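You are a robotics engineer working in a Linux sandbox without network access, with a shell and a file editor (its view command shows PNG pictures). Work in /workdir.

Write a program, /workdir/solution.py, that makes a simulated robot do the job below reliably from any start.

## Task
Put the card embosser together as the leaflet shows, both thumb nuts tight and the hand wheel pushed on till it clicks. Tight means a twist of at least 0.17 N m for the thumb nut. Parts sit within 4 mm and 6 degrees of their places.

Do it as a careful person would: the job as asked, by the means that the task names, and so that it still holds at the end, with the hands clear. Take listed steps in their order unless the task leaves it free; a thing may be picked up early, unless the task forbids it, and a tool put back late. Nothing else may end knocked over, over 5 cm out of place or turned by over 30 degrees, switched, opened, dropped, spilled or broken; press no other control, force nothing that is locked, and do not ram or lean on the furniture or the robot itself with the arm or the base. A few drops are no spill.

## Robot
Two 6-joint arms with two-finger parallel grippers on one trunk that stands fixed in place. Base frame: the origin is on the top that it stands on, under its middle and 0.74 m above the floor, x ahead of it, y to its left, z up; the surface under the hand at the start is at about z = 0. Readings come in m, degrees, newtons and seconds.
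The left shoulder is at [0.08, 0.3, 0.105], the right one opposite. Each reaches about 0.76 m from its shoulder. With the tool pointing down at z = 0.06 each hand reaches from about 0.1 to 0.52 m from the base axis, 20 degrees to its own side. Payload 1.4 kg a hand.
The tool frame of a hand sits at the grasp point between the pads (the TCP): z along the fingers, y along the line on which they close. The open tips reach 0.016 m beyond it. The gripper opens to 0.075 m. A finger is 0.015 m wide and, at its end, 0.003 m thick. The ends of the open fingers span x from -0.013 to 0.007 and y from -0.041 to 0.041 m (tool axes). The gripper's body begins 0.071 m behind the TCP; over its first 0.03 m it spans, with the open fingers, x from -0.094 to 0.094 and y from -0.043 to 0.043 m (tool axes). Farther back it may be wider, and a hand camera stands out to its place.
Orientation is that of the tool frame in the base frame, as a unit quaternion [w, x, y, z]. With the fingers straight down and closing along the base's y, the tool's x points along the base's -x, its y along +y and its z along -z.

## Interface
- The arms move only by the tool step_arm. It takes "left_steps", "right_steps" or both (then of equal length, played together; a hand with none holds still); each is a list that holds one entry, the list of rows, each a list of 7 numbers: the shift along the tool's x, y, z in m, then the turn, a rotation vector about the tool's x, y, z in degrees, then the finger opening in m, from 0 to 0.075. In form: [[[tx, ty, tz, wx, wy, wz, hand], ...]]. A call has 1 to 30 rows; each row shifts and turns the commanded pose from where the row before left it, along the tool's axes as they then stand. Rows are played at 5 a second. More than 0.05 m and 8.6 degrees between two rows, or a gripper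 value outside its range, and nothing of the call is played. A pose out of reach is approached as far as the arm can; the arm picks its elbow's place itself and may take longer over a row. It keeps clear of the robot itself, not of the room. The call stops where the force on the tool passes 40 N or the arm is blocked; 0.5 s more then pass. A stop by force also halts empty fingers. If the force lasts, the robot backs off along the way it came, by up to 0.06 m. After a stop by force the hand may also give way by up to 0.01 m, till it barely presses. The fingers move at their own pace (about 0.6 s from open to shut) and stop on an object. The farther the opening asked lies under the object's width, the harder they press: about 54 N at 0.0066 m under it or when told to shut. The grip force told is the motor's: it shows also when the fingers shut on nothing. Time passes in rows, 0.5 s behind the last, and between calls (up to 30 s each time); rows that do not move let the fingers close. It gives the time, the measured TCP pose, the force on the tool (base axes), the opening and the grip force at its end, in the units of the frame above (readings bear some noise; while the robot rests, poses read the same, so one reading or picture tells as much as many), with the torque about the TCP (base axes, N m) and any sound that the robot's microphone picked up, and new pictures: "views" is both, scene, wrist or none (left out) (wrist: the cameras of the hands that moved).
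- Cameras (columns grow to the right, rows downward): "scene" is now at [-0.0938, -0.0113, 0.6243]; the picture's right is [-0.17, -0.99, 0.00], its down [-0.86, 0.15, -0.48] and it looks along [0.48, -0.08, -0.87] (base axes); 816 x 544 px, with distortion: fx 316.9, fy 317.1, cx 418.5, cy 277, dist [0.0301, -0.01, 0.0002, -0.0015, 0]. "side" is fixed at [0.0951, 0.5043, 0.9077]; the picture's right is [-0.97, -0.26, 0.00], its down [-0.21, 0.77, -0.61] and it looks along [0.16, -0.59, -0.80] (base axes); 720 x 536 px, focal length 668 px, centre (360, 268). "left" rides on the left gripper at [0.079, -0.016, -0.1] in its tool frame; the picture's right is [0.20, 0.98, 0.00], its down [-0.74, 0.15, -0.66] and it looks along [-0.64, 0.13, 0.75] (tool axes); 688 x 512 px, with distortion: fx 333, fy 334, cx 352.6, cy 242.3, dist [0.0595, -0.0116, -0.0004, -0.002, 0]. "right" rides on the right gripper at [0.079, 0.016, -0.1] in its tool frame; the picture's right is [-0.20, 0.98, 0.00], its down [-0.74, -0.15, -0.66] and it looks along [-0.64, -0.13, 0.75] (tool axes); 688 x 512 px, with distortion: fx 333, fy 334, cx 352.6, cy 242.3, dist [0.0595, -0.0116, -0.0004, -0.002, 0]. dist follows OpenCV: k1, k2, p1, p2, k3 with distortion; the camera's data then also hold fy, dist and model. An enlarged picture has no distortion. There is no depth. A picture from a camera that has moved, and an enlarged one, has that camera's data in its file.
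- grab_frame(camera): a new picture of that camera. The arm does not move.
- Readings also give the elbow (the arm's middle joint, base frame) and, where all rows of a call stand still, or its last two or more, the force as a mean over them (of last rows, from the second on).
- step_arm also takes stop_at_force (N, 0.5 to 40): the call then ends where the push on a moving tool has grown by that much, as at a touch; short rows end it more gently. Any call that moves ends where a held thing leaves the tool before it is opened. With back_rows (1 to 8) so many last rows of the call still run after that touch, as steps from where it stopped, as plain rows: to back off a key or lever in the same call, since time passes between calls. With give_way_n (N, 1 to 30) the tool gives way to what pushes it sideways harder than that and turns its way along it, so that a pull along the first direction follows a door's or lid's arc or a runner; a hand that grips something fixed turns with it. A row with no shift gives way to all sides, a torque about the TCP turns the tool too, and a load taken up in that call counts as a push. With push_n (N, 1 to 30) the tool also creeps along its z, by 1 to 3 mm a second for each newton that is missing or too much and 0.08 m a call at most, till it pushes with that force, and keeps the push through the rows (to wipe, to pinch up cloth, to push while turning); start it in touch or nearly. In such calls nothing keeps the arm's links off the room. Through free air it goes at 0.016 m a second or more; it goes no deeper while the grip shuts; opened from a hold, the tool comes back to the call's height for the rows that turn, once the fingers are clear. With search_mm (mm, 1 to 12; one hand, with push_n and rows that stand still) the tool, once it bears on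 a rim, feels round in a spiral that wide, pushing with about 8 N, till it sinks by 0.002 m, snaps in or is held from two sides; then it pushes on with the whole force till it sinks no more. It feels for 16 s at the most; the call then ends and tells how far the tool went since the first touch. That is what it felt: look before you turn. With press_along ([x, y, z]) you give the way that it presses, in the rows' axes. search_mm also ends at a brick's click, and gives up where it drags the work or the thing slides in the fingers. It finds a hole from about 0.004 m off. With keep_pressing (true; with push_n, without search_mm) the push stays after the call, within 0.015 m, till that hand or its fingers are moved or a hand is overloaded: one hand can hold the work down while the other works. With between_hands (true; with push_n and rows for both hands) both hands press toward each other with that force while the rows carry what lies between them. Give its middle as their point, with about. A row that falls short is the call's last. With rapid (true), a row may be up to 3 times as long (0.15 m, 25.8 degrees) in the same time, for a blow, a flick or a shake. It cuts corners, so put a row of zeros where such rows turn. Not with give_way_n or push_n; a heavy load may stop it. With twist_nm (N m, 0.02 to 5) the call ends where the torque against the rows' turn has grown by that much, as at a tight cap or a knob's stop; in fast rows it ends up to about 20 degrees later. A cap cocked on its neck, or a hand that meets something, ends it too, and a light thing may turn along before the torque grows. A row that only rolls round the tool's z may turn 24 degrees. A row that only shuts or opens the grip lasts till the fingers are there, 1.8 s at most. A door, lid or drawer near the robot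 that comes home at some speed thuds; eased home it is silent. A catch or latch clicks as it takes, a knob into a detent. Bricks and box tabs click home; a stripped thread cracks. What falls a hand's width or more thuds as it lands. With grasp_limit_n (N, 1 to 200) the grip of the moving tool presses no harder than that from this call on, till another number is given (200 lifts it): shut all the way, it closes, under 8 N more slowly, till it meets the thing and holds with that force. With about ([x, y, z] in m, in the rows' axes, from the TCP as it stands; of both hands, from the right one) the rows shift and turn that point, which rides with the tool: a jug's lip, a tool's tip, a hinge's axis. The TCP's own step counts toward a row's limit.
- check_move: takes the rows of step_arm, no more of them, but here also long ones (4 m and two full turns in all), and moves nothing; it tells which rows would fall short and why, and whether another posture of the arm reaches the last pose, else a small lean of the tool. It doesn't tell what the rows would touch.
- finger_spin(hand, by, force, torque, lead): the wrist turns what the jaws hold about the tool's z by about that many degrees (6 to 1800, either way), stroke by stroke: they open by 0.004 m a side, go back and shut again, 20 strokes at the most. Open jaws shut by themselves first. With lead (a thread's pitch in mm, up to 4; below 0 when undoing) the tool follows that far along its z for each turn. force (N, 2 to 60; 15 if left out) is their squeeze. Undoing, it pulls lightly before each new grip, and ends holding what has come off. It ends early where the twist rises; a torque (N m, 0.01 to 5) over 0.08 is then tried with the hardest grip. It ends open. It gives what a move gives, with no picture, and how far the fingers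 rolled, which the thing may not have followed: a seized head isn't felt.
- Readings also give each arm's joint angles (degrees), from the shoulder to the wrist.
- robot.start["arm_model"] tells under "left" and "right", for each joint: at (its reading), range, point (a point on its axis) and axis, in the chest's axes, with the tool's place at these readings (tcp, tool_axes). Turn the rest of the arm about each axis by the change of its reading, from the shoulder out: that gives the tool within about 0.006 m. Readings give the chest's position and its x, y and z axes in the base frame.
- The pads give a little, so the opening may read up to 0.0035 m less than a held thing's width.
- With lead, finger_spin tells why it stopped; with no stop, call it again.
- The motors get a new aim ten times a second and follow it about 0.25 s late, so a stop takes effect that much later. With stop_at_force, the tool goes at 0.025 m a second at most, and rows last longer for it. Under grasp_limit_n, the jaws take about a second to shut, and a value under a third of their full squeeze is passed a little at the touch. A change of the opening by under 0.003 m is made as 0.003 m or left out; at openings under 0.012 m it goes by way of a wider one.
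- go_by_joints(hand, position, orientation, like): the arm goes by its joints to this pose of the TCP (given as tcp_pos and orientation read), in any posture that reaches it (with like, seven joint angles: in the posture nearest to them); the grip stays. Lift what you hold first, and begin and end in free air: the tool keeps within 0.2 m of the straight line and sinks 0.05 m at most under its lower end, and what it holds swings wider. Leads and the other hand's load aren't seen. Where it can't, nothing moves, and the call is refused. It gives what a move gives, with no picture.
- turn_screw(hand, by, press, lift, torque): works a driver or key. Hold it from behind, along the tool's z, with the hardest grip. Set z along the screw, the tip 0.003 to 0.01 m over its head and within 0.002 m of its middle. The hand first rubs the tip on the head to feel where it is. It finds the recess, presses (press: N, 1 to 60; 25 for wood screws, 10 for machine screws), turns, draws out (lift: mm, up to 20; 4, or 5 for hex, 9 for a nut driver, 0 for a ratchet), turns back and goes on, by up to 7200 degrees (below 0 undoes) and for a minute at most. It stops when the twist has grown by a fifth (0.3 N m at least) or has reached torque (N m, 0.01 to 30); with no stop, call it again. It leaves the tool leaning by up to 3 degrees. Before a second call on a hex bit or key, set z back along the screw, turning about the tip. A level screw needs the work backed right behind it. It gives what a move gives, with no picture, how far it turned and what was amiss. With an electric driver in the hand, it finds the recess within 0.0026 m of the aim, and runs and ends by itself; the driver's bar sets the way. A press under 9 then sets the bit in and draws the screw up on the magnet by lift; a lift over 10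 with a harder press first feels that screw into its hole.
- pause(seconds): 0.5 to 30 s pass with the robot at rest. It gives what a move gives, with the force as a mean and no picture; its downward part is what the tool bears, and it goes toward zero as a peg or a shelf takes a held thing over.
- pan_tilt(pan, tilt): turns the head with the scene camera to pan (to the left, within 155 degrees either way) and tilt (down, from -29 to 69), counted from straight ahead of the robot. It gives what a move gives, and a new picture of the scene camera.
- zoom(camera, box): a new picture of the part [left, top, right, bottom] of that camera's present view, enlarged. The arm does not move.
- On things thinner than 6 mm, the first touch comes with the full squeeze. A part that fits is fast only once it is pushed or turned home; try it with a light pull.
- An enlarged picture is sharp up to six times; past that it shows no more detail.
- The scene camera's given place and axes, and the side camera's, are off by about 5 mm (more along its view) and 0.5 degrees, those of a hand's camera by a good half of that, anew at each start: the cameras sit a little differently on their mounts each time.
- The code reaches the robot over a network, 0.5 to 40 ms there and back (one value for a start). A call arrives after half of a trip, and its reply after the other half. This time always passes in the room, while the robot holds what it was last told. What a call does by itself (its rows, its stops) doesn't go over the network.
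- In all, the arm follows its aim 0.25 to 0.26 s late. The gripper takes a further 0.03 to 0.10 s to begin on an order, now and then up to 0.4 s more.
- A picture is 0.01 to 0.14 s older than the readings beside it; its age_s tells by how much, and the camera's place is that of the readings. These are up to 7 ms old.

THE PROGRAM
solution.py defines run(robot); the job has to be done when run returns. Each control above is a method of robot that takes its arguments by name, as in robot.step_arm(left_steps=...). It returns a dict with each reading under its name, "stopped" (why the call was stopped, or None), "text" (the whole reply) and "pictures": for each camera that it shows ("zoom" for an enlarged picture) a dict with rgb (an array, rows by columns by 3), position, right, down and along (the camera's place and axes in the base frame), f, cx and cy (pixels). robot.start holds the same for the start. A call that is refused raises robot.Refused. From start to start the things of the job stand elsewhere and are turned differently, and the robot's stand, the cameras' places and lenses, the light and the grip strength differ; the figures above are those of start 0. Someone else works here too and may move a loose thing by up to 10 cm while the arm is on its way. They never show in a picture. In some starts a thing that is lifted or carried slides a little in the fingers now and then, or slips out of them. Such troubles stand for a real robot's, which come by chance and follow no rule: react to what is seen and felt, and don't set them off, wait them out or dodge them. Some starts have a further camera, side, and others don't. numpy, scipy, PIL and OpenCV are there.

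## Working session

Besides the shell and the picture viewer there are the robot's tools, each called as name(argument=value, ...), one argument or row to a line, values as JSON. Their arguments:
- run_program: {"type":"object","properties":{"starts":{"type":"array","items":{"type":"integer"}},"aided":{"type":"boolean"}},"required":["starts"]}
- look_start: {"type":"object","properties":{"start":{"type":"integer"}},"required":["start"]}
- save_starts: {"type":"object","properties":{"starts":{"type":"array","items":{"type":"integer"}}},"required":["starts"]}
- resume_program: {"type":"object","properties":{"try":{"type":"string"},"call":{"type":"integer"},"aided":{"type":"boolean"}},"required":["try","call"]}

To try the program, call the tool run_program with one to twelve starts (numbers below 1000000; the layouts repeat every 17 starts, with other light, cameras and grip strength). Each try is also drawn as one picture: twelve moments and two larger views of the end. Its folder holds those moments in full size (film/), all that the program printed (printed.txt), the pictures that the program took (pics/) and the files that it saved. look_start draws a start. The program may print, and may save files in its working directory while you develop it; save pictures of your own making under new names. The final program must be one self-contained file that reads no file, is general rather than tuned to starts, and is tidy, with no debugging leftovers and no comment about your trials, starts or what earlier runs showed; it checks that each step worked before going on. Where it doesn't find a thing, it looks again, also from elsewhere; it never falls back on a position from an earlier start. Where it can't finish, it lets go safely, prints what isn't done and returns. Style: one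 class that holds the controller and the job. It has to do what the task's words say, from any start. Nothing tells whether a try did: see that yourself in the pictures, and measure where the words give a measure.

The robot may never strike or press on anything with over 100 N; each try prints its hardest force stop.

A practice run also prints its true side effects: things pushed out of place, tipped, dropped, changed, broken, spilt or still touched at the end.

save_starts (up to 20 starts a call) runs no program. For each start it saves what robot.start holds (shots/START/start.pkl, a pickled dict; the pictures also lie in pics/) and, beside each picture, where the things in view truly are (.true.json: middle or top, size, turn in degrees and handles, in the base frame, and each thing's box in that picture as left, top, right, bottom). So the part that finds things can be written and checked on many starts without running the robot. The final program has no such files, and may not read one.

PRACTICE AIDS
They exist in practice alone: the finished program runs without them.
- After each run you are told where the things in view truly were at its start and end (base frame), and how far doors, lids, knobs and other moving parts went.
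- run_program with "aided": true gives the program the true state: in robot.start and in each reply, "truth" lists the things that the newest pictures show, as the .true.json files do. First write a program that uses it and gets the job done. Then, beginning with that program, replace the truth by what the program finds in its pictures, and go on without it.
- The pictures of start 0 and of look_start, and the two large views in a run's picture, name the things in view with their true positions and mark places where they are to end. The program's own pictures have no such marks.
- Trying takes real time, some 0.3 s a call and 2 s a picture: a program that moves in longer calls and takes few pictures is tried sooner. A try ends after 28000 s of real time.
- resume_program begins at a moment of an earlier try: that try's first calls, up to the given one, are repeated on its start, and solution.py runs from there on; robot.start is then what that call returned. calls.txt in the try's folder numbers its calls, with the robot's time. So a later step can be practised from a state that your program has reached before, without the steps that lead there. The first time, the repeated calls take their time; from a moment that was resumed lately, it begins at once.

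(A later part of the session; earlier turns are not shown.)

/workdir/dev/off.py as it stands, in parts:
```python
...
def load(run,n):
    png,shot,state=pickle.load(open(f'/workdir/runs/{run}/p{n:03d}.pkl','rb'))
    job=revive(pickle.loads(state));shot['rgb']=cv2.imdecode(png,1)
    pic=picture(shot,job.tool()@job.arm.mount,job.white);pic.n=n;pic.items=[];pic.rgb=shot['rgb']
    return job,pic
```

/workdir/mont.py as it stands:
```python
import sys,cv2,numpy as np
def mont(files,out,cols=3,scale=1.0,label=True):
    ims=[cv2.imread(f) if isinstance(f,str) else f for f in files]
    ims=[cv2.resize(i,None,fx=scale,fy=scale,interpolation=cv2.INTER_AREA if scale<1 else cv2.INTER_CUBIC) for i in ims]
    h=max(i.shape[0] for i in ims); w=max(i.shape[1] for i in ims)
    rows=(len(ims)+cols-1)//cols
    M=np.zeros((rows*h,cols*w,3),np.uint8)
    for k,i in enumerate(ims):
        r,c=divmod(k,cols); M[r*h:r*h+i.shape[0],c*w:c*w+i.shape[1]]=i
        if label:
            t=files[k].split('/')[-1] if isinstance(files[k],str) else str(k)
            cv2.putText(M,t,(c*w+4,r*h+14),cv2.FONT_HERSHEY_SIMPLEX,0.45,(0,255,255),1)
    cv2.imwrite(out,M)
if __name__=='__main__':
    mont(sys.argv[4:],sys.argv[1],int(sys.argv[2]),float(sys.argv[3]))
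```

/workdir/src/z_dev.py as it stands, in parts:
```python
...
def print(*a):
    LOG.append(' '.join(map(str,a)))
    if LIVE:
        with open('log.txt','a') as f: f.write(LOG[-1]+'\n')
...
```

```bash
cd /workdir && cat src/a_lib.py
```

```text
"""Puts the card embosser together with the right arm, guided by its wrist camera.

Things are found by fitting the edges of their models to the camera's pictures. A held part
and the frame are measured in the same picture, so the arm's own errors drop out of each fit.
Poses are 4x4 matrices in metres; model sizes are written in millimetres.
"""
from types import SimpleNamespace as Record

import cv2
import numpy as np
from numpy.lib.stride_tricks import sliding_window_view
from scipy.optimize import least_squares
from scipy.spatial.transform import Rotation

MM = 1e-3
DEG = np.pi / 180
X, Y, Z = np.eye(3)


# ---------------------------------------------------------------- rigid motions

def rotation(vector):
    return cv2.Rodrigues(np.asarray(vector, float))[0]


def rotation_vector(matrix):
    return Rotation.from_matrix(matrix[:3, :3]).as_rotvec()


def pose(axes=np.eye(3), place=(0, 0, 0)):
    matrix = np.eye(4)
    matrix[:3, :3], matrix[:3, 3] = axes, place
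    return matrix


def shift(*millimetres):
    return pose(place=np.ravel(millimetres) * MM)


def turn(axis, degrees, about=np.zeros(3)):
    axes = rotation(axis * degrees * DEG)
    return pose(axes, about - axes @ about)


def inverse(matrix):
    return pose(matrix[:3, :3].T, -matrix[:3, :3].T @ matrix[:3, 3])


def apply(matrix, points):
    return points @ matrix[:3, :3].T + matrix[:3, 3]


def difference(new, old):
    """Shift and rotation vector that lead from one pose to another."""
    return np.r_[new[:3, 3] - old[:3, 3], rotation_vector(new[:3, :3] @ old[:3, :3].T)]


def moved(matrix, step):
    return pose(rotation(step[3:]) @ matrix[:3, :3], matrix[:3, 3] + step[:3])


def norm(vectors):
    return np.linalg.norm(vectors, axis=-1)


def unit(vectors):
    return vectors / (norm(vectors)[..., None] + 1e-12)


# ---------------------------------------------------------------- shapes

def solid(corners, faces, smooth=()):
    """A convex piece. Its smooth edges show only where they form the outline."""
    corners = np.asarray(corners, float) * MM
    planes, owners = [], {}
    for index, face in enumerate(faces):
        rim = corners[face] - corners[face[0]]
        normal = unit(np.cross(rim, np.roll(rim, -1, 0)).sum(0) / MM ** 2)
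        normal *= np.sign(normal @ (corners[face[0]] - corners.mean(0)))
        planes.append([*normal, -normal @ corners[face[0]]])
        for ends in zip(face, np.roll(face, -1)):
            owners.setdefault(tuple(sorted(ends)), []).append(normal)
    edges = [(corners[a], corners[b], *sides, (a, b) not in smooth)
             for (a, b), sides in owners.items()]
    middle = corners.mean(0)
    return Record(edges=edges, corners=corners, planes=np.array(planes), middle=middle,
                  radius=norm(corners - middle).max())


def stack(*sections, axis=2, smooth=False):
    """The convex piece through outlines, each given as (points, place on the axis)."""
    n, m = len(sections[0][0]), len(sections)
    corners = [np.roll([*point, at], axis + 1) for outline, at in sections for point in outline]
    faces = [list(range(n)), list(range((m - 1) * n, m * n))]
    faces += [[j + i, j + (i + 1) % n, j + n + (i + 1) % n, j + n + i]
              for j in range(0, (m - 1) * n, n) for i in range(n)]
    return solid(corners, faces, {(i, i + n) for i in range((m - 1) * n)} if smooth else ())


def rectangle(x0, x1, y0, y1):
    return [(x0, y0), (x1, y0), (x1, y1), (x0, y1)]


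def circle(radius, at=(0, 0), n=24):
    angles = np.arange(n) * 2 * np.pi / n
    return at + np.c_[np.cos(angles), np.sin(angles)] * radius * 2 / (1 + np.cos(np.pi / n))


def prism(outline, low, high, axis=2):
    return stack((outline, low), (outline, high), axis=axis)


def box(x0, x1, y0, y1, z0, z1):
    return prism(rectangle(x0, x1, y0, y1), z0, z1)


def lathe(*profile, at=(0, 0), axis=2, n=24):
    return stack(*[(circle(r, at, n), h) for r, h in profile], axis=axis, smooth=True)


def lines(pairs, normal):
    """Edges drawn on a surface, without a body of their own."""
    return Record(planes=None, edges=[(np.multiply(a, MM), np.multiply(b, MM), normal, normal, True)
                                      for a, b in pairs])


def loop(outline, at, side=1, axis=2):
    points = np.array([np.roll([*point, at], axis + 1) for point in outline])
    return lines(zip(points, np.roll(points, -1, 0)), side * np.eye(3)[axis])


def placed(piece, at):
    axes = at[:3, :3]
    edges = [(apply(at, a), apply(at, b), axes @ one, axes @ other, sharp) for a, b, one, other, sharp in piece.edges]
    if piece.planes is None:
        return Record(edges=edges, planes=None)
    return Record(edges=edges, planes=piece.planes @ inverse(at), corners=apply(at, piece.corners),
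                  middle=apply(at, piece.middle), radius=piece.radius)


def shape(pieces, spacing=1.0):
    """Pieces joined to a model, with points along its edges and inside it."""
    start, end, one, other, sharp = map(np.array, zip(*[e for p in pieces for e in p.edges]))
    counts = np.maximum(1, norm(end - start) / (spacing * MM)).astype(int)
    edge = np.repeat(np.arange(len(counts)), counts)
    along = np.concatenate([(np.arange(count) + 0.5) / count for count in counts])
    points = start[edge] + along[:, None] * (end - start)[edge]
    solids = [piece for piece in pieces if piece.planes is not None]
    random, inside = np.random.default_rng(0), np.zeros((0, 3))
    if solids:
        sizes = np.array([np.sort(np.ptp(s.corners, axis=0))[1:].prod() for s in solids]) ** 1.5
        inside = np.array([s.middle + 0.7 * (random.choice(s.corners) - s.middle)
                           for s in random.choice(solids, 40, p=sizes / sizes.sum())])
    middle = (points.min(0) + points.max(0)) / 2
    return Record(points=points, tangents=unit(end - start)[edge], sharp=sharp[edge],
                  sides=np.stack([one[edge], other[edge]]), solids=solids, inside=inside,
                  probes=points[::max(1, round(3 / spacing))], middle=middle,
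                  radius=norm(points - middle).max())


def gap_between(first, first_pose, second, second_pose, enough=0.03):
    """How far two shapes stand apart (below zero: overlap), up to enough."""
    least = enough
    for a, a_pose, b, b_pose in ((first, first_pose, second, second_pose),
                                 (second, second_pose, first, first_pose)):
        points = apply(inverse(b_pose) @ a_pose, a.probes)
        points = points[norm(points - b.middle) < b.radius + least]
        for piece in b.solids if len(points) else ():
            near = points[norm(points - piece.middle) < piece.radius + max(least, 0)]
            if len(near):
                least = min(least, (near @ piece.planes[:, :3].T + piece.planes[:, 3]).max(1).min())
    return least


# ---------------------------------------------------------------- models

def frame_pieces():
    """X leads away from the robot, Y along the rollers to the left, Z up from the table."""
    pieces = [box(-87.6, 51.6, -72.35, 72.35, 0, 11.3)]
    for s in (1, -1):
        pieces += [prism([(12, t * 6.5), (12, t * 30), (100, t * 30), (100, t * 8.5), (96.8, t * 6.5)],
                         s * 54, s * 66, axis=1) for t in (1, -1)]
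        pieces += [box(-7.5, 7.5, s * 53.99, s * 66.01, 12, 38),
                   prism([(s * 54, 12), (s * 50.4, 12), (s * 50.4, 33), (s * 54, 36.2)], -14, 14, axis=0),
                   lathe((3, 100), (3, 118.5), (2, 119.5), at=(s * 17, s * 60), n=16),
                   box(-80, -28, s * 36, s * 47, 12, 20),
                   loop(rectangle(-78, -30, s * 38, s * 45), 20)]
        pieces += [loop(circle(3.7, (x, s * 62.7), 16), 13.5) for x in (-78.2, 41.8)]
    return pieces


def block_pieces(height):
    return [box(-11, 11, 6.6, 9.7, 0, height), box(-11, 11, -6.6, -9.7, 0, height),
            box(-6, 6, -6.8, 6.8, 0.01, height - 0.01)]


def part_pieces(kind):
    """Each part in the attitude that it has in the finished embosser."""
    if kind == 'feed table':
        return [box(-22, 22, -43, 43, 45, 48)] + [
            box(-21.99, 21.99, s * 40, s * 43.01, 0, 47.99) for s in (1, -1)]
    if kind == 'rubber roller':
        return [lathe((16, -48), (16, 48), axis=1, n=32), lathe((6, -70), (6, -48), axis=1),
                lathe((6, 48), (6, 72), axis=1), lathe((4, 72), (4, 87), (2, 90), axis=1)]
    if kind == 'fluted roller':
        return [lathe((12.8, -49.6), (16, -47.8), (16, 47.8), (12.8, 49.6), axis=1, n=32)] + [
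            lathe((6, s * 49.6), (6, s * 70), axis=1) for s in (1, -1)]
    if kind == 'bridge plate':
        return [box(-26, 26, -73, 73, 0, 8)] + [loop(circle(4, (s * 17, s * 60), 16), 8) for s in (1, -1)]
    if kind == 'thumb nut':
        return [lathe((12.7, 4), (12.7, 13), n=32), lathe((12, 13), (12, 14), n=32), lathe((9.8, 0), (9.8, 4), n=32), loop(circle(3.35, n=16), 14)]
    if kind == 'hand wheel':
        return [lathe((24, -9), (25.6, -7), (25.6, 7), (24, 9), axis=1, n=32)] + [
            loop(circle(r), s * 9, s, axis=1) for s, r in ((1, 19.8), (1, 7.9), (1, 4.3), (-1, 4.3))]
    return block_pieces({'bearing block': 20, 'pressure block': 18}[kind])


def hand_pieces(opening):
    """The gripper in tool axes: two fingers, its body and the camera on its stalk."""
    half, pieces = opening / MM / 2, []
    for s in (1, -1):
        tip, knee, root = [(rectangle(back, 7, s * half, s * (half + thick)), z) for back, thick, z in
                           ((-5.5, 2.8, 15.7), (-28.8, 7.5, -11), (-70, 26, -58))]
        pieces += [stack(tip, knee), stack(knee, root)]
    return pieces + [box(-92, 15, -52, 52, -100, -58), box(-120, 10, -43, 43, -190, -100),
                     box(10, 66, 4, 28, -135, -105), box(66, 98, 2, 30, -122, -104)]


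def finger_outline(opening):
    """The stretches of the fingers' edges that the wrist camera sees against the room."""
    pairs = []
    for s in (1, -1):
        tip_out, knee, root, tip_in, heel, back = [
            np.array([x, s * (opening / MM / 2 + y), z]) for x, y, z in
            ((7, 2.77, 15.7), (7, 7.5, -11), (7, 24.6, -52), (7, 0, 15.7), (-5.5, -0.3, 15.7),
             (-64.6, 2.7, -52))]
        pairs += [(a + u * (b - a), a + v * (b - a)) for a, b, u, v in (
            (tip_out, knee, 0.05, 0.95), (knee, root, 0.05, 0.6), (tip_in, tip_out, 0.3, 0.7),
            (tip_in, heel, 0.15, 0.85), (heel, back, 0.04, 0.6))]
    return shape([lines(pairs, X)], 0.7)


# Bounds of log(red / green), log(blue / green) and log(brightness), against the table's grey.
BRASS = ((0.1, -4, -3), (0.68, -0.5, 1))
COLOURS = {
    'frame': ((-1, -0.18, -3), (-0.18, 0.15, 1)),
    'feed table': ((0.17, -0.1, -3), (0.68, 0.32, 1)),
    'rubber roller': ((-0.15, -0.2, -4), (0.25, 0.25, -0.65)),
    'fluted roller': ((-0.1, -0.2, -1.5), (0.16, 0.1, 1)),
    'bearing block': BRASS,
    'pressure block': ((0.62, -0.35, -3), (2, 0.4, 1)),
    'bridge plate': ((-0.14, -0.1, -0.4), (0.1, 0.12, 1)),
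    'thumb nut': BRASS,
    'hand wheel': ((0.05, 0.35, -3), (0.6, 1.2, 1)),
}


# ---------------------------------------------------------------- pictures

def picture(shot, eye, white=None):
    """An undistorted shot, taken by a camera at the pose eye."""
    image = cv2.GaussianBlur(shot['rgb'].astype(np.float32), (0, 0), 0.8)
    tone = np.log(np.dstack([(image[..., [0, 2]] + 3) / (image[..., 1:2] + 3), image.mean(2) + 3]))
    if white is None:
        grey = (image.min(2) > 70) & (image.max(2) < 250) & (np.abs(tone[..., :2]).max(2) < 0.25)
        white = np.median(tone[grey], axis=0) if grey.any() else np.array([0, 0, 5.1])
    return Record(image=image, tone=tone - white, white=white, eye=eye, f=shot['f'], maps={},
                  centre=np.array([shot['cx'], shot['cy']]) - 0.5, size=np.array(image.shape[1::-1]))


def project(pic, points):
    local = apply(inverse(pic.eye), points)
    return local[..., :2] / np.maximum(local[..., 2:], 0.01) * pic.f + pic.centre


def ray(pic, pixel):
    return pic.eye[:3, :3] @ np.r_[(pixel - pic.centre) / pic.f, 1]


def in_picture(pic, pixels):
    return ((pixels > 3) & (pixels < pic.size - 4)).all(-1)


def hidden(pic, points, model, at):
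    """Which of the points lie behind the model."""
    back = inverse(at)
    eye = apply(back, pic.eye[:3, 3])
    rays = apply(back, points) - eye
    lengths, rays = norm(rays), unit(rays)
    behind = np.zeros(len(points), bool)
    for piece in model.solids:
        offset = piece.middle - eye
        reach = rays @ offset
        near = np.flatnonzero(~behind & (offset @ offset - reach ** 2 < piece.radius ** 2)
                              & (reach - piece.radius < lengths))
        if len(near):
            slope = rays[near] @ piece.planes[:, :3].T
            slope[np.abs(slope) < 1e-9] = 1e-9
            cut = -(piece.planes[:, :3] @ eye + piece.planes[:, 3] + 0.05 * MM) / slope
            enter, leave = np.where(slope < 0, cut, 0).max(1), np.where(slope > 0, cut, 9).min(1)
            behind[near] = (enter < leave) & (enter < lengths[near])
    return behind


def visible(pic, model, at, blockers=()):
    """The model's edge points that show, and their share of those that face the camera."""
    facing = (model.sides * (apply(inverse(at), pic.eye[:3, 3]) - model.points)).sum(2) > 0
    shown = np.flatnonzero(np.where(model.sharp, facing.any(0), facing[0] != facing[1]))
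    shown = shown[~hidden(pic, apply(at, model.points[shown]), model, at)]
    total = len(shown)
    shown = shown[in_picture(pic, project(pic, apply(at, model.points[shown])))]
    for blocker in blockers:
        shown = shown[~hidden(pic, apply(at, model.points[shown]), *blocker)]
    return shown, len(shown) / max(total, 1)


def edge_pixels(pic, model, at, shown):
    """Where edge points fall in the picture, and the edges' normals there."""
    pixels = project(pic, apply(at, model.points[shown]))
    along = unit(project(pic, apply(at, model.points[shown] + 1e-4 * model.tangents[shown])) - pixels)
    return pixels, along[:, ::-1] * (-1, 1)


def edges_across(pic, pixels, normals, reach):
    """Offsets and strengths of the four strongest edges across each point."""
    steps = np.arange(-reach - 2.0, reach + 3)
    profile = 0
    for side in (-2, 0, 2):
        spots = (pixels + side * normals[:, ::-1] * (1, -1))[:, None] + steps[:, None] * normals[:, None]
        profile += cv2.remap(pic.image, spots.astype(np.float32), None, cv2.INTER_LINEAR,
                             borderMode=cv2.BORDER_REPLICATE) / 3
    slope = norm(profile[:, 2:] - profile[:, :-2]) / 2
    before, here, after = slope[:, :-2], slope[:, 1:-1], slope[:, 2:]
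    strength = here * 8 / np.sqrt(profile[:, 2:-2].mean(2) + 4)
    strength[(here < before) | (here <= after) | (strength < 2)] = 0
    offsets = steps[2:-2] + 0.5 * (before - after) / np.minimum(before - 2 * here + after, -1e-6)
    best = np.argsort(-strength, axis=1)[:, :4]
    return np.take_along_axis(offsets, best, 1), np.take_along_axis(strength, best, 1)


def belief(millimetres, degrees, axes=np.eye(3)):
    """How firmly a fit keeps to its expected pose, from the errors expected along the axes."""
    spread = np.r_[np.broadcast_to(millimetres, 3) * MM, np.broadcast_to(degrees, 3) * DEG]
    both = np.kron(np.eye(2), axes[:3, :3])
    return both @ np.diag(spread ** -2.0) @ both.T


def fit(pic, model, at, firmness, blockers=(), expected=None, widths=(6, 4, 2.5, 1.5, 1)):
    """Draws the model onto the picture's edges. Gives its pose, the share of its shown
    edges that were found, and the share that shows."""
    middle = pose(place=model.middle)
    expected = (at if expected is None else expected) @ middle
    for width in widths:
        shown, share = visible(pic, model, at, blockers)
        if len(shown) < 12:
            return Record(pose=at, match=0.0, share=share)
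        start, normals = edge_pixels(pic, model, at, shown)
        offsets, strengths = edges_across(pic, start, normals, int(2.5 * width + 2))
        rows = np.arange(len(shown))
        for _ in range(5):
            points = apply(at, model.points[shown])
            misses = offsets - ((project(pic, points) - start) * normals).sum(1)[:, None]
            weights = np.minimum(strengths / 8, 1) / (1 + (misses / width) ** 2) ** 2
            best = weights.argmax(1)
            miss, weight = misses[rows, best], weights[rows, best] / (10 * max(width / 2, 0.7) ** 2)
            local = apply(inverse(pic.eye), points)
            pull = np.c_[normals, -(normals * local[:, :2]).sum(1) / local[:, 2]] * pic.f / local[:, 2:]
            pull = pull @ pic.eye[:3, :3].T
            jacobian = np.c_[pull, np.cross(points - apply(at, model.middle), pull)]
            step = np.linalg.solve(jacobian.T @ (jacobian * weight[:, None]) + firmness,
                                   jacobian.T @ (weight * miss) + firmness @ difference(expected, at @ middle))
            at = moved(at @ middle, step) @ inverse(middle)
    found = (np.abs(miss) < max(1.5, 0.4 * MM * pic.f / local[:, 2].mean())) & (weight > 0)
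    return Record(pose=at, match=found.mean(), share=share)


def painted(pic, kind):
    """Which pixels have the colour of that kind of thing."""
    if kind not in pic.maps:
        low, high = COLOURS[kind]
        pic.maps[kind] = ((pic.tone > low) & (pic.tone < high)).all(2).astype(np.float32)
    return pic.maps[kind]


def colour_share(pic, kind, model, at, blockers=()):
    points = apply(at, model.inside)
    for blocker in blockers:
        points = points[~hidden(pic, points, *blocker)]
    pixels = project(pic, points)
    columns, rows = np.round(pixels[in_picture(pic, pixels)]).astype(int).T
    return painted(pic, kind)[rows, columns].mean() if len(rows) else 0.0


def windows(pic, kind, level, half):
    """Shrunk maps of edges in eight directions and of the kind's colour, as sliding windows."""
    def shrunk(image):
        return cv2.resize(image, None, fx=1 / level, fy=1 / level, interpolation=cv2.INTER_AREA)

    if (kind, level, half) not in pic.maps:
        small = shrunk(np.sqrt(pic.image + 4) * 2)
        gx, gy = cv2.Sobel(small, -1, 1, 0), cv2.Sobel(small, -1, 0, 1)
        xx, xy, yy = (gx * gx).sum(2), (gx * gy).sum(2), (gy * gy).sum(2)
        maps = [np.clip((np.cos(a) * (xx - yy) + 2 * np.sin(a) * xy) / (xx + yy + 9), 0, 1) ** 2
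                * np.minimum((xx + yy) / 100, 1) ** 0.25 for a in np.arange(8) * np.pi / 4]
        maps.append(shrunk(painted(pic, kind)) if kind else np.ones_like(xx))
        maps = np.pad(np.float32(maps), ((0, 0), (half, half + 2), (half, half + 2)))
        pic.maps[kind, level, half] = sliding_window_view(maps, (2 * half + 1,) * 2, axis=(1, 2))
    return pic.maps[kind, level, half]


def slide(pic, kind, model, at, reach, blockers=(), level=2, across=Z):
    """The best shift of the model by up to reach pixels, square to across, and its score."""
    shown, share = visible(pic, model, at, blockers)
    inside = project(pic, apply(at, model.inside))
    inside = inside[in_picture(pic, inside)]
    if len(shown) < 12 or (kind and not len(inside)):
        return Record(pose=at, score=0.0, share=0.0)
    pixels, normals = edge_pixels(pic, model, at, shown[::max(1, len(shown) // 200)])
    half = int(reach / level) + 1
    maps = windows(pic, kind, level, half)
    direction = np.round(np.arctan2(normals[:, 1], normals[:, 0]) * 8 / np.pi).astype(int) % 8
    weight = (np.bincount(direction, minlength=8) + 8.0)[direction] ** -0.5
    columns, rows = ((pixels + 0.5) // level).astype(int).T
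    score = np.tensordot(weight / weight.sum(), maps[direction, rows, columns], 1)
    if kind:
        columns, rows = ((inside + 0.5) // level).astype(int).T
        score *= 0.25 + 0.75 * maps[8, rows, columns].mean(0)
    steps = np.linspace(-1, 1, 2 * half + 1)
    score *= 1 - 0.05 * (steps[:, None] ** 2 + steps ** 2)
    row, column = np.unravel_index(score.argmax(), score.shape)
    spot, eye = apply(at, model.points[shown]).mean(0), pic.eye[:3, 3]
    way = ray(pic, project(pic, spot) + level * (np.array([column, row]) - half))
    step = eye + way * ((spot - eye) @ across) / (way @ across) - spot
    return Record(pose=pose(place=step) @ at, score=score[row, column], share=share)
```

```bash
cd /workdir && cat src/z_dev.py; cat mk.sh res.sh ed.py lg.sh; cat dev/x5.py; cat dev/off.py; cat dev/t22.py; ls runs | tail -20
```

```text
# ================= development harness =================
import pickle,time,os,traceback
import builtins
LOG=[]
def print(*a):
    LOG.append(' '.join(map(str,a)))
    if LIVE:
        with open('log.txt','a') as f: f.write(LOG[-1]+'\n')
LIVE=False
np.set_printoptions(precision=2,suppress=True,linewidth=200)
def fmt(T): return '%s %s'%((T[:3,3]/MM).round(1),(rotation_vector(T)/DEG).round(1))
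class Proxy:
    def __init__(s,r,n=0): s.r=r;s.start=r.start;s.n=n;s.Refused=r.Refused;s.t=0
    def __getattr__(s,k):
        def f(**kw):
            s.n+=1;r=getattr(s.r,k)(**kw);s.t=r.get('t',s.t)
            lines=[l for l in r['text'].split('\n') if not l.startswith(('hardest press','stops so far','left_','right_','t:','chest','head','right joints','left joints'))]
            if k!='zoom' and (r.get('stopped') or [l for l in lines if l.strip()]): print('  !',s.n,k,r.get('stopped'),' | '.join(lines)[:400])
            if k=='zoom': s.shot=r['pictures']['zoom']
            if 'truth' in r: s.truth=r['truth']
            return r
        return f
class Dev(Assembly):
    def look(s,*a,**k):
        pic=super().look(*a,**k);pic.n=s.robot.n;pic.items=[];s.flush();s.pic=pic;pic.rgb=s.robot.shot['rgb'];pic.blk=s.carried(s.tool(),s.reply[s.arm.hand+'_opening'])[:1]
        pic.state=pickle.dumps(s.state(True));pic.shot=s.robot.shot
        return pic
    def flush(s):
        pic=getattr(s,'pic',None)
        if pic is None: return
        im=pic.rgb[:,:,::-1].copy()
        for sh,T,ok,blk in pic.items:
            k,_=visible(pic,sh,T,blk)
            for u,v in project(pic,apply(T,sh.points[k])): cv2.circle(im,(int(u*16),int(v*16)),7,(0,255,0) if ok else (0,0,255),-1,cv2.LINE_AA,4)
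        cv2.imwrite('o%03d.jpg'%pic.n,im,[1,92]);s.pic=None
        pickle.dump((cv2.imencode('.png',pic.rgb)[1],{k:v for k,v in pic.shot.items() if k!='rgb'},pic.state),open('p%03d.pkl'%pic.n,'wb'))
    def measure(s,pic,item,at,*a,**k):
        f=super().measure(pic,item,at,*a,**k)
        if not getattr(s,'quiet',0):
            pic.items.append((item.model,f.pose if f else at,bool(f),s.blockers(s.frame if item is s.built else item)))
            if VERBOSE or not f: print('   see',pic.n,item.kind,'NONE' if not f else 'match %.2f colour %.2f share %.2f  moved %s %s'%(f.match,f.colour,f.share,((apply(f.pose,item.model.middle)-apply(at,item.model.middle))/MM).round(1),(difference(f.pose,at)[3:]/DEG).round(1)))
        return f
    def search(s,pic,item,*a,**k):
        t=time.time();s.quiet=1;f=super().search(pic,item,*a,**k);s.quiet=0
        if f: pic.items.append((item.model,f.pose,True,s.blockers(item)))
        print('   search',pic.n,item.kind,'%.1fs'%(time.time()-t),f and 'match %.2f colour %.2f share %.2f %s'%(f.match,f.colour,f.share,fmt(f.pose)))
        return f
    def calibrate(s):
        m=s.arm.mount.copy();super().calibrate();print('offset',s.arm.offset/DEG,'mount',fmt(inverse(m)@s.arm.mount),'frame',fmt(s.frame.pose))
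    def state(s,light=True):
        strip=lambda p:{k:v for k,v in vars(p).items() if k not in('model','coarse','seat')}
        d={k:v for k,v in vars(s).items() if k not in('robot','built','frame','parts','room','columns','hands','held','pic','reply')}
        return dict(d=d,frame=strip(s.frame),parts=[strip(p) for p in s.parts],held=[i for i,p in enumerate(s.parts) if p is s.held],n=s.robot.n,reply={k:v for k,v in s.reply.items() if k not in('pictures','truth')})
    def mark(s,name):
        pickle.dump(s.state(),open('s%03d.pkl'%s.robot.n,'wb'));print('== call',s.robot.n,'t %.0f'%s.robot.t,'real %.0f'%(time.time()-T00),name)
    def restore(s,S):
        vars(s).update(S['d']);vars(s.frame).update(S['frame']);s.reply=S['reply']
        for p,d in zip(s.parts,S['parts']): vars(p).update({k:v for k,v in d.items() if k!='seat'})
        s.held=s.parts[S['held'][0]] if S['held'] else None
        s.built=thing('frame',frame_pieces()+[placed(q,o.fitted) for o in s.parts if o.kind in LANDMARKS and o.fitted is not None for q in part_pieces(o.kind)])
def revive(S,robot=None):
    start=pickle.load(open('/workdir/shots/1/start.pkl','rb'))
    job=Dev(Record(start=start,n=S['n'],t=0));job.restore(S)
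    if robot: job.robot=Proxy(robot,S['n'])
    return job
VERBOSE=0;RESUME=None;T00=time.time()
def run(robot):
    global T00,LIVE;T00=time.time();LIVE=True
    job=revive(pickle.load(open(RESUME,'rb')),robot) if RESUME else Dev(Proxy(robot))
    try: main(job)
    except Exception as e: print(traceback.format_exc()[-1500:]);builtins.print('EXC',repr(e))
    job.flush();job.mark('end');builtins.print(LOG[-1],'unfitted',[p.kind for p in job.parts if p.fitted is None][:2])
def main(job): job.run()
def peek(job,point,name,cam='scene',half=60):
    r=job.robot.r;job.robot.n+=2
    d=r.grab_frame(camera=cam)['pictures'][cam]
    loc=np.array([d['right'],d['down'],d['along']])@(point-d['position']);u,v=loc[:2]/loc[2]*d['f']+(d['cx'],d['cy'])
    z=r.zoom(camera=cam,box=[int(u-half),int(v-half*.7),int(u+half),int(v+half*.7)])['pictures']['zoom']
    cv2.imwrite(name+'.jpg',z['rgb'][:,:,::-1]);pickle.dump(z,open(name+'.pkl','wb'))
#!/bin/sh
# mk.sh [extra.py]: development build; mk.sh final: the program alone
cd /workdir/src
if [ "$1" = final ]; then cat a_lib.py b_arm.py c_job.py > ../solution.py; else cat a_lib.py b_arm.py c_job.py z_dev.py $1 > ../solution.py; fi
python3 -m py_compile ../solution.py
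#!/bin/sh
# res.sh RUN CALL [extra.py]
cd /workdir/src
printf "RESUME='/workdir/runs/$1/s%03d.pkl'\n" $2 > /tmp/res.py
[ -n "$3" ] && cat $3 >> /tmp/res.py
../mk.sh /tmp/res.py
class Ed:
    def __init__(s,p): s.p='/workdir/src/'+p;s.s=open(s.p).read()
    def sub(s,a,b):
        assert a in s.s,a
        s.s=s.s.replace(a,b);s.save()
    def span(s,a,b,new):
        i=s.s.index(a);j=s.s.index(b,i) if b else len(s.s);s.s=s.s[:i]+new+s.s[j:];s.save()
    def save(s): open(s.p,'w').write(s.s)
A,B,C,Zd=Ed('a_lib.py'),Ed('b_arm.py'),Ed('c_job.py'),Ed('z_dev.py')
#!/bin/sh
# lg.sh RUN: compact log
grep -v "None hardest\|grasp miss\|search\|landmark\|  sunk\|  stroke [0-9]* h\|gripped\|^ *File\|~~\|\^\^\|^ \[\|^\[\[" /workdir/runs/$1/log.txt | sed 's/ joints .*//; s/the commanded pose.*//; s/  */ /g' | cut -c1-${2:-150}
def anchor(job):
    arm=job.arm;aim=chain(arm,arm.goal)[0];x,y,z,w=Rotation.from_matrix(aim[:3,:3]).as_quat()
    t=job.robot.t
    job.reply=job.robot.go_by_joints(hand='right',position=aim[:3,3].tolist(),orientation=[w,x,y,z],like=np.insert(arm.goal/DEG,2,0).tolist())
    arm.aim=aim;print('anchored',(job.readings()-arm.goal)/DEG,job.robot.t-t)
def sags(job,name):
    for T,h in ((shift(260,-300,0)@turn(Y,175),0.10),(shift(380,-125,0)@turn(Y,170),0.2),(shift(400,0,0)@turn(Z,40)@turn(Y,160),0.2)):
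        job.arm.sag[:]=0;job.follow(between(job.arm,job.arm.goal,raised(job.arm,T,h)));job.shake(job.arm.goal)
        print(name,(job.arm.goal/DEG).round(),(job.readings()-job.arm.goal)/DEG)
def main(job):
    print(fmt(job.arm.aim))
    job.rise(100)
    sags(job,'start');anchor(job);sags(job,'after')
    job.arm.aim=job.arm.aim@shift(3,0,0)@turn(Z,3);sags(job,'spoilt');anchor(job);sags(job,'after')
exec(open('/workdir/solution.py').read());exec(open('/workdir/dev/dbg2.py').read());from builtins import print
def load(run,n):
    png,shot,state=pickle.load(open(f'/workdir/runs/{run}/p{n:03d}.pkl','rb'))
    job=revive(pickle.loads(state));shot['rgb']=cv2.imdecode(png,1)
    pic=picture(shot,job.tool()@job.arm.mount,job.white);pic.n=n;pic.items=[];pic.rgb=shot['rgb']
    return job,pic
exec(open('../solution.py').read());exec(open('dbg2.py').read());from builtins import print
NAMES={'rubber roller':(0,-10,0),'fluted roller':(0,0,0),'bearing block':(0,0,-10.5),'pressure block':(0,0,-9),'bridge plate':(0,0,-4),'feed table':(0,0,-24),'thumb nut':(0,0,-7),'hand wheel':(0,0,0)}
def layout(n):
    tr={}
    for f in glob.glob(f'../shots/{n}/pics/*.true.json'):
        T=json.load(open(f));T=T if isinstance(T,list) else T.get('things',T)
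        for t in T:
            L=tr.setdefault(t['name'],[])
            if all(norm(np.array(t['centre'])-u['centre'])>.005 for u in L): L.append(t)
    S=pickle.load(open(f'../shots/{n}/start.pkl','rb'));j=Dev(Record(start=S,n=0))
    j.frame.pose=shift(378,-63,0) if tr['leaflet'][0]['centre'][0]>0.6 else shift(328,-13,0)
    R=turn(Z,tr['parts board'][0]['yaw']+90)
    for p in j.parts:
        if tr.get(p.kind): t=tr[p.kind].pop();p.pose=pose(place=t['centre'])@R@shift(NAMES[p.kind])
    return j
if __name__=='__main__':
  for n in map(int,sys.argv[1:]):
    j=layout(n);out=[];t=time.time()
    for p in j.parts:
        if p.pose is None: out.append(p.kind[:4]+' ?');continue
        pl=j.choose_grip(p,p.pose,lambda g:j.ease_seated(p,g));p.twin=pl.twin_there
        g=pl.tool;yaw=np.degrees(np.arctan2(-g[0,1],g[1,1]));tilt=np.degrees(np.arcsin(g[2,0]))
        out.append('%s %.0f (%.0f,%.0f,%.0f)'%(p.kind[:4],pl.ease,yaw,-tilt,(g@shift(0,0,8))[1,3]*1e3))
        p.pose=j.seated(p)
    print(n,' '.join(out),'%.0fs'%(time.time()-t))
023_start1
024_start1
025_start1
026_start1
027_start1
028_start1
029_start1
030_start1
031_start1
032_start1
033_start1
034_start1
035_start1
036_start1
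037_start1
038_start1
038_start14
038_start2
038_start3
039_start3
```

```bash
cd /workdir && ls runs/038_start14 | head -30; ls runs/038_start14/film; ls shots; ls dev; nproc; free -g; ./lg.sh 038_start1 | head -150
```

```text
calls.txt
film
film.png
log.txt
o002.jpg
o004.jpg
o006.jpg
o008.jpg
o010.jpg
o012.jpg
o015.jpg
o017.jpg
o019.jpg
o022.jpg
o025.jpg
o028.jpg
o030.jpg
o035.jpg
o038.jpg
o040.jpg
o045.jpg
o047.jpg
o049.jpg
o052.jpg
o054.jpg
o056.jpg
o061.jpg
o064.jpg
o067.jpg
o073.jpg
00_0s.png
01_54s.png
02_117s.png
03_167s.png
04_240s.png
05_386s.png
06_542s.png
07_832s.png
08_977s.png
09_1144s.png
10_1420s.png
11_1607s.png
0
1
10
11
12
13
14
15
16
2
3
4
5
6
7
8
9
F1.pkl
W0.pkl
calib.py
dbg.py
dbg2.py
e1.py
e2.py
e3.py
e4.py
e5.py
frameviews.pkl
init1.pkl
kin.py
models0.py
models1.py
mv0.py
ob.pkl
off.py
partviews.pkl
t1.py
t10.py
t11.py
t12.py
t13.py
t14.py
t15.py
t16.py
t17.py
t18.py
t19.py
t2.py
t20.py
t21.py
t22.py
t23.py
t24.py
t25.py
t26.py
t3.py
t4.py
t40.py
t41.py
t42.py
t43.py
t44.py
t45.py
t46.py
t5.py
t6.py
t7.py
t8.py
t9.py
vis.py
x1.py
x2.py
x3.py
x4.py
x5.py
2
               total        used        free      shared  buff/cache   available
Mem:               3           0           3           0           0           3
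Swap:              0           0           0
offset [ 0. 0.28 -0.15 -0.13 -0.06 0.97] mount [ 1.4 -1.8 -0.1] [0. 0. 0.] frame [381.2 -63.2 -0.2] [0. 0. 0.4]
== call 17 t 38 real 43 feed table
 plan feed table ease 4.0 [-0. -1.2 53.1] [ 7.9 -7.9 89.8] [ 248. -199.8 2.5] [-0.9 -0.1 0.5]
 line up 34 height 3.7 off [ 0.18 -0.11 -0.02]
 seen in 3.1
 line up 40 height 4.0 off [ 1.03 -0.53 -1.18]
 line up 42 height 4.8 off [-0.26 -0.09 -0.24]
 seen in 5.8
 down 0.1 [0.3, 0.9, -0.2]
 placed 49 ('0.79 0.91', '[ 0.4 0.9 -0.6] [ 0.2 -0.2 0. ]')
== call 51 t 112 real 85 rubber roller
 plan rubber roller ease 2.7 [-0. -2. 7.4] [ 11.8 -11.8 89.4] [ 407. -273.2 17.9] [-2.2 -0.1 -0.1]
 line up 68 height 1.4 off [-1.52 -1.18 -0.28]
 line up 70 height 5.1 off [-0.56 0.13 -0.09]
 seen in 5.5
 down 2.4 [0.9, -0.6, -0.4]
 placed 78 ('0.97 0.52', '[-0.3 -1.5 -0.2] [ 1.4 -0.2 0.2]')
== call 78 t 179 real 121 bearing block
 plan bearing block ease 3.6 [-1.9 0. 26.5] [ 0. -10. 0.] [ 280.5 -282.5 1.9] [-0.9 -0. -0.2]
 line up 93 height 3.4 off [-2.45 -0.22 -0.24]
 line up 95 height 4.4 off [ 0.54 0.45 -0.12]
 line up 97 height 5.4 off [ 0.66 -0.95 -0.17]
 line up 99 height 5.6 off [ 0.13 -0.15 -0.13]
 seen in 12.5
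 down 2.7 [1.6, 1.2, -1.5]
 see 107 bearing block NONE
 placed 107 None
 placed 109 ('1.00 0.28', '[0.1 0.1 0.8] [ 0.1 0.4 -1.3]')
== call 109 t 250 real 162 bearing block
 plan bearing block ease 3.2 [-2.9 0. 26.3] [ 0. -15. 0.] [ 280.7 -328.3 2.1] [-0.8 0.3 -0.7]
 line up 126 height 2.9 off [-0.08 -0.29 -0.06]
 seen in 6.7
 down 2.8 [-0.8, -0.8, -2.1]
 placed 135 ('0.93 0.49', '[ 0.6 -0.2 0.4] [-0.6 0.4 0.5]')
== call 135 t 306 real 191 fluted roller
 plan fluted roller ease 3.8 [-0. -1.3 7.6] [ 7.9 -7.9 89.8] [ 469.9 -273.2 18.8] [ 0.4 -0.2 0.9]
 line up 153 height 3.0 off [-1.51 0.02 -0.12]
 line up 155 height 3.5 off [-2.67 -0.89 -0.16]
 line up 157 height 5.2 off [ 0.56 1.3 -0.13]
 seen in 5.3
 down 1.2 [-0.3, 0.6, -1.6]
 placed 164 ('0.93 0.69', '[-0.5 -0.1 1.1] [-1.3 -0.8 -0.1]')
== call 164 t 380 real 224 pressure block
 plan pressure block ease -1.3 [-0. 0. 25.7] [ 0. -0. 0.] [ 233.3 -328.3 2.9] [-0.6 0.3 0.1]
 stage 2.6157799174717535 4.0 [-0. 0. 25.7] [ 0. -0. 0.] [ 248. -199.8 2.5] [0. 0. 0.4]
== call 181 t 416 real 241 pressure block
 plan pressure block ease 2.6 [-2. 0. 25.5] [ 0. -10. 0.] [ 248.2 -199.4 3.3] [ 0. -0.2 0.3]
 line up 198 height 5.0 off [-0.65 -0.38 -0.1 ]
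 line up 200 height 4.8 off [-0.49 -0.3 -0.09]
 seen in 7.8
 down 1.9 [0.3, 0.6, 0.8]
 placed 207 ('0.91 0.82', '[ 0.9 0.2 -0.3] [-0.3 0.5 -0.2]')
== call 207 t 470 real 269 pressure block
 plan pressure block ease -12.3 [-2. 0. 25.5] [ 0. -10. 0.] [ 232.8 -283. 2.1] [-0.7 0.2 0.3]
 stage 1.7953520862890342 4.0 [-0. 0. 25.7] [ 0. -0. 0.] [ 248. -199.8 2.5] [0. 0. 0.4]
== call 224 t 505 real 284 pressure block
 plan pressure block ease 2.2 [-3. 0. 25.3] [ 0. -15. 0.] [ 247.7 -200.4 3.1] [-0.1 -0.2 0.3]
 line up 239 height 3.6 off [-0.29 -0.48 -0.08]
 line up 241 height 3.1 off [-0.55 -1.25 -0.06]
 line up 243 height 6.3 off [ 0.91 0.26 -0.11]
 seen in 11.7
 down 4.1 [0.7, 0.4, 0.7]
 placed 250 ('0.96 0.85', '[ 0.3 0.4 -0.2] [-0.4 -0. -0.1]')
== call 250 t 560 real 314 bridge plate
 plan bridge plate ease 3.4 [-0. -2.5 13.4] [ 11.8 -11.8 89.4] [ 338.6 -228.2 12.7] [-0.9 -0. 0.4]
 line up 267 height 1.0 off [-2.4 -2.18 -0.42]
 line up 269 height 7.4 off [ 1.99 0.44 -1.02]
 line up 271 height 1.7 off [-1.43 -0.6 -0.55]
 line up 273 height 6.9 off [ 0.38 -0.22 -0.41]
 seen in 8.4
 down 1.5 [0.0, -0.1, -2.1]
 placed 280 ('0.90 0.65', '[ 0.6 -0.2 2.5] [-0. 0. -0.2]')
== call 282 t 636 real 355 thumb nut
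 plan thumb nut ease 3.8 [-2. 0. 21.] [ 0. -10. 0.] [ 233.4 -371.8 6.3] [-1. -0. 0.2]
 stud 298 0.93 1.00 [-0.9 0.2 -0. ] [ 0. -0. -0.]
 gauge -0.6044367795064307 [ 1.5 6.3 10.9] [-0.5 1.7 0.1]
 line up 310 height 2.8 off [-0.61 1.65 -0.04]
 line up 313 height 4.9 off [-1.33 -0.61 -0.08]
 line up 316 height 6.5 off [ 0.91 0.51 -0.07]
 line up 319 height 5.2 off [-0.76 -0.47 -0.06]
 line up 322 height 5.2 off [ 0.46 0.21 -0.04]
 seen in 5.1
 down 6.5 [-0.5, 0.2, 0.9]
 placed 330 ('0.89 1.00', '[ 0.8 -0.5 5. ] [-0. 1.4 0.1]')
 stroke 60 10
 ! 431 step_arm stopped in row 8 (right hand): the torque grew by the amount asked; 
 stopped after 35 [0.01, 0.01, -0.14]
 ! 436 step_arm stopped in row 3 (right hand): the torque grew by the amount asked; 
 stopped after 4 [0.0, 0.01, -0.19]
 final 0.46079041818117283
== call 441 t 1124 real 591 thumb nut
 plan thumb nut ease 2.0 [-3. 0. 20.8] [ 0. -15. 0.] [ 283.1 -372.9 4.6] [-0.7 -0.1 -0.2]
 stud 458 0.93 1.00 [-0.1 -0.1 -0. ] [ 0. -0. -0.]
 gauge -0.7349842303601388 [-5.3 2.3 10.8] [-0.5 0.7 45.4]
 line up 470 height -0.4 off [-3.14 1.77 0.04]
 line up 473 height 4.1 off [-1. -1.54 -0.06]
 line up 476 height 3.2 off [-0.33 -0.38 -0.03]
 seen in 4.8
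 down 7.0 [-2.5, -2.8, -2.6]
 placed 484 ('0.87 1.00', '[-0.7 0.4 6.6] [ 0.8 1.9 -0.2]')
 stroke 60 20
 ! 590 step_arm stopped in row 18 (right hand): the torque grew by the amount asked; 
 stopped after 83 [0.01, 0.02, -0.2]
 ! 596 step_arm stopped in row 5 (right hand): the torque grew by the amount asked; 
 stopped after 12 [0.06, -0.02, -0.24]
 final 0.28423948271737165
== call 601 t 1639 real 827 hand wheel
 plan hand wheel ease 2.8 [0. 1.3 7.6] [-7.9 7.9 89.8] [ 338.9 -357.4 29.9] [-0.5 0. 1.8]
 see 619 hand wheel NONE
 see 619 hand wheel NONE
 see 619 hand wheel NONE
 see 619 hand wheel NONE
 see 619 hand wheel NONE
Traceback (most recent call last):
RuntimeError: the hand wheel isn't to be seen in the fingers

== call 619 t 1693 real 856 end
```

View /workdir/start0/pics/000_side.png

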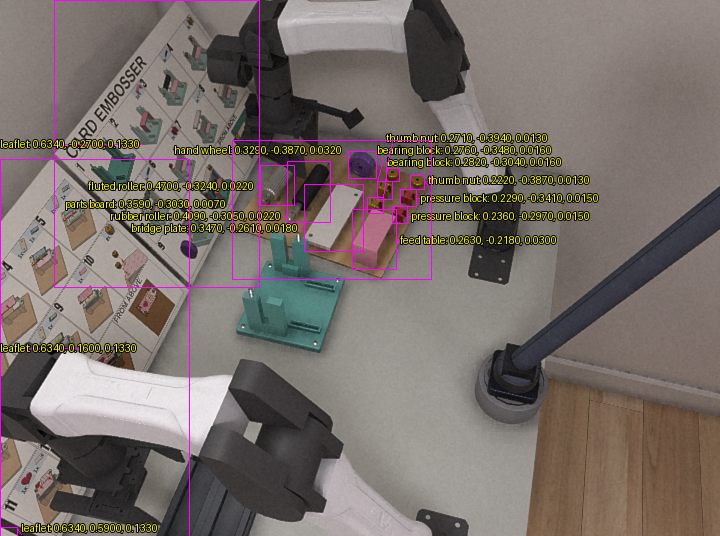

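```bash
cd /workdir && ./lg.sh 038_start2 | tail -30; ls runs/038_start2/*.pkl | tail -8; cat dev/t46.py; python3 - <<'E'
import pickle,numpy as np
np.set_printoptions(precision=3,suppress=True)
S=pickle.load(open('/workdir/shots/1/start.pkl','rb'));m=S['arm_model']['right']
for k in m: print(k,np.array(m[k]))
E
```

```text
offset [-0. 0.14 -0.29 -1.21 2.1 1.01] mount [0.1 0.2 5.8] [ 0. -0. -0.1] frame [339.3 -17.9 -0.1] [ 0. 0. -0.6]
== call 17 t 38 real 45 feed table
 plan feed table ease 4.0 [-0. -1.2 53.1] [ 7.9 -7.9 89.8] [ 193.2 -228.7 3.6] [-0.5 0.4 5.8]
Traceback (most recent call last):
RuntimeError: there is no clear way

== call 17 t 38 real 45 end
runs/038_start2/p004.pkl
runs/038_start2/p006.pkl
runs/038_start2/p008.pkl
runs/038_start2/p010.pkl
runs/038_start2/p012.pkl
runs/038_start2/p015.pkl
runs/038_start2/p017.pkl
runs/038_start2/s017.pkl
exec(open('/workdir/dev/off.py').read())
job,pic=load('038_start1',619);w=job.held
at=job.tool()@w.grip;bl=job.blockers(w)
f=fit(pic,w.model,at,belief(3,3),bl);print(f.match,colour_share(pic,w.kind,w.model,f.pose,bl))
uv=project(pic,apply(f.pose,w.model.inside)).astype(int);print(np.percentile(pic.tone[uv[:,1],uv[:,0]],[10,50,90],axis=0))
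job=revive(pickle.load(open('/workdir/runs/038_start2/s017.pkl','rb')));p=job.parts[0]
pl=job.plan_for(p);job.arm.opening=.066;tool=p.pose@pl.tool;t=raised(job.arm,tool,tool[2,3]+.05)
print(job.arm.goal/DEG,t/DEG)
for h in (.2,.26):
  a,b=[raised(job.arm,tool_at(job.arm,x),h) for x in (job.arm.goal,t)]
  print(a/DEG,b/DEG,[round(job.clearance(tool_at(job.arm,q),.066)/MM) for q in [job.arm.goal,a]+between(job.arm,a,b)+[t]])
at [ 0.63 25.89  0.   73.8  81.56 89.11  0.91]
range [[-148.  173.]
 [ -88.  118.]
 [   0.    0.]
 [   2.  175.]
 [ -88.   88.]
 [   2.  178.]
 [-118.  118.]]
point [[ 0.06  -0.3   -0.041]
 [ 0.08  -0.3    0.   ]
 [ 0.08  -0.3    0.   ]
 [ 0.195 -0.298  0.237]
 [ 0.447 -0.296  0.255]
 [ 0.485 -0.295  0.181]
 [ 0.445 -0.295  0.146]]
axis [[ 0.     0.     1.   ]
 [-0.011  1.     0.   ]
 [ 0.     0.     0.   ]
 [-0.011  1.     0.   ]
 [-0.011  1.     0.   ]
 [-1.    -0.011  0.022]
 [-0.022  0.015 -1.   ]]
slides [False False False False False False False]
tcp [ 0.398 -0.293  0.016]
tool_axes [[-1.     0.005  0.022]
 [ 0.005  1.     0.015]
 [-0.022  0.015 -1.   ]]
```

```bash
cd /workdir/dev && python3 t46.py; cat dbg2.py | head -40; grep -n "r≈32\|motor" t4*.py | head
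```

```text
0.8618618618618619 0.35
[[-0.0135  0.1458 -1.5965]
 [ 0.0275  0.2222 -1.2518]
 [ 0.3318  0.6335 -1.0896]]
[ -7.3141 -11.3395 104.5915  85.1035  87.6207  66.6868] [ 32.987  -26.7628 128.2133  75.8914  79.2477 -63.4924]
[ -8.7854 -17.6159 102.9654  84.2222  85.6087  65.4679] [ 35.5582 -38.338  113.5407  83.9825  81.7692 -61.454 ] [20, 20, 20, 20, 20, 20, 20, 20, 20, 20, 20, 12, 12, 10, 8, 6, 5, 3, 2, 0, -1, -1, 0, 5, 3, 2, 1, 19]
[-12.1475 -25.1452  96.8477  83.4743  81.0492  63.5039] [ 40.392  -44.2659 105.1733  83.3038  86.4219 -58.5811] [20, 20, 20, 20, 20, 20, 20, 20, 20, 20, 20, 20, 20, 20, 20, 20, 20, 20, 20, 19, 20, 17, 20, 16, 13, 12, 10, 19]
import sys,pickle,json,time,glob; sys.path.insert(0,'/workdir')
from mont import mont
np.set_printoptions(precision=4,suppress=True,linewidth=170)
def undist(d):
    if 'dist' not in d: return d
    Km=np.array([[d['f'],0,d['cx']-.5],[0,d.get('fy',d['f']),d['cy']-.5],[0,0,1]]);Kn=Km.copy();Kn[1,1]=d['f']
    m=cv2.initUndistortRectifyMap(Km,np.array(d['dist'],float),None,Kn,d['rgb'].shape[1::-1],cv2.CV_32FC1)
    return dict(d,rgb=cv2.remap(d['rgb'],*m,cv2.INTER_LINEAR,borderMode=cv2.BORDER_REPLICATE))
def eye_of(d): return pose(Rotation.from_matrix(np.c_[d['right'],d['down'],d['along']]).as_matrix(),d['position'])
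def draw(pic,items,blockers=(),scale=1):
    im=cv2.resize(np.clip(pic.image,0,255).astype(np.uint8)[:,:,::-1].copy(),None,fx=scale,fy=scale,interpolation=cv2.INTER_CUBIC)
    for i,(sh,T) in enumerate(items):
        k,_=visible(pic,sh,T,[x for j,x in enumerate(items) if j!=i]+list(blockers)); uv=(project(pic,apply(T,sh.points[k]))+.5)*scale-.5
        for u,v in uv: cv2.circle(im,(int(u*16),int(v*16)),9,[(0,0,255),(0,255,0),(255,0,0),(0,255,255),(255,0,255)][i%5],-1,cv2.LINE_AA,4)
    return im
```

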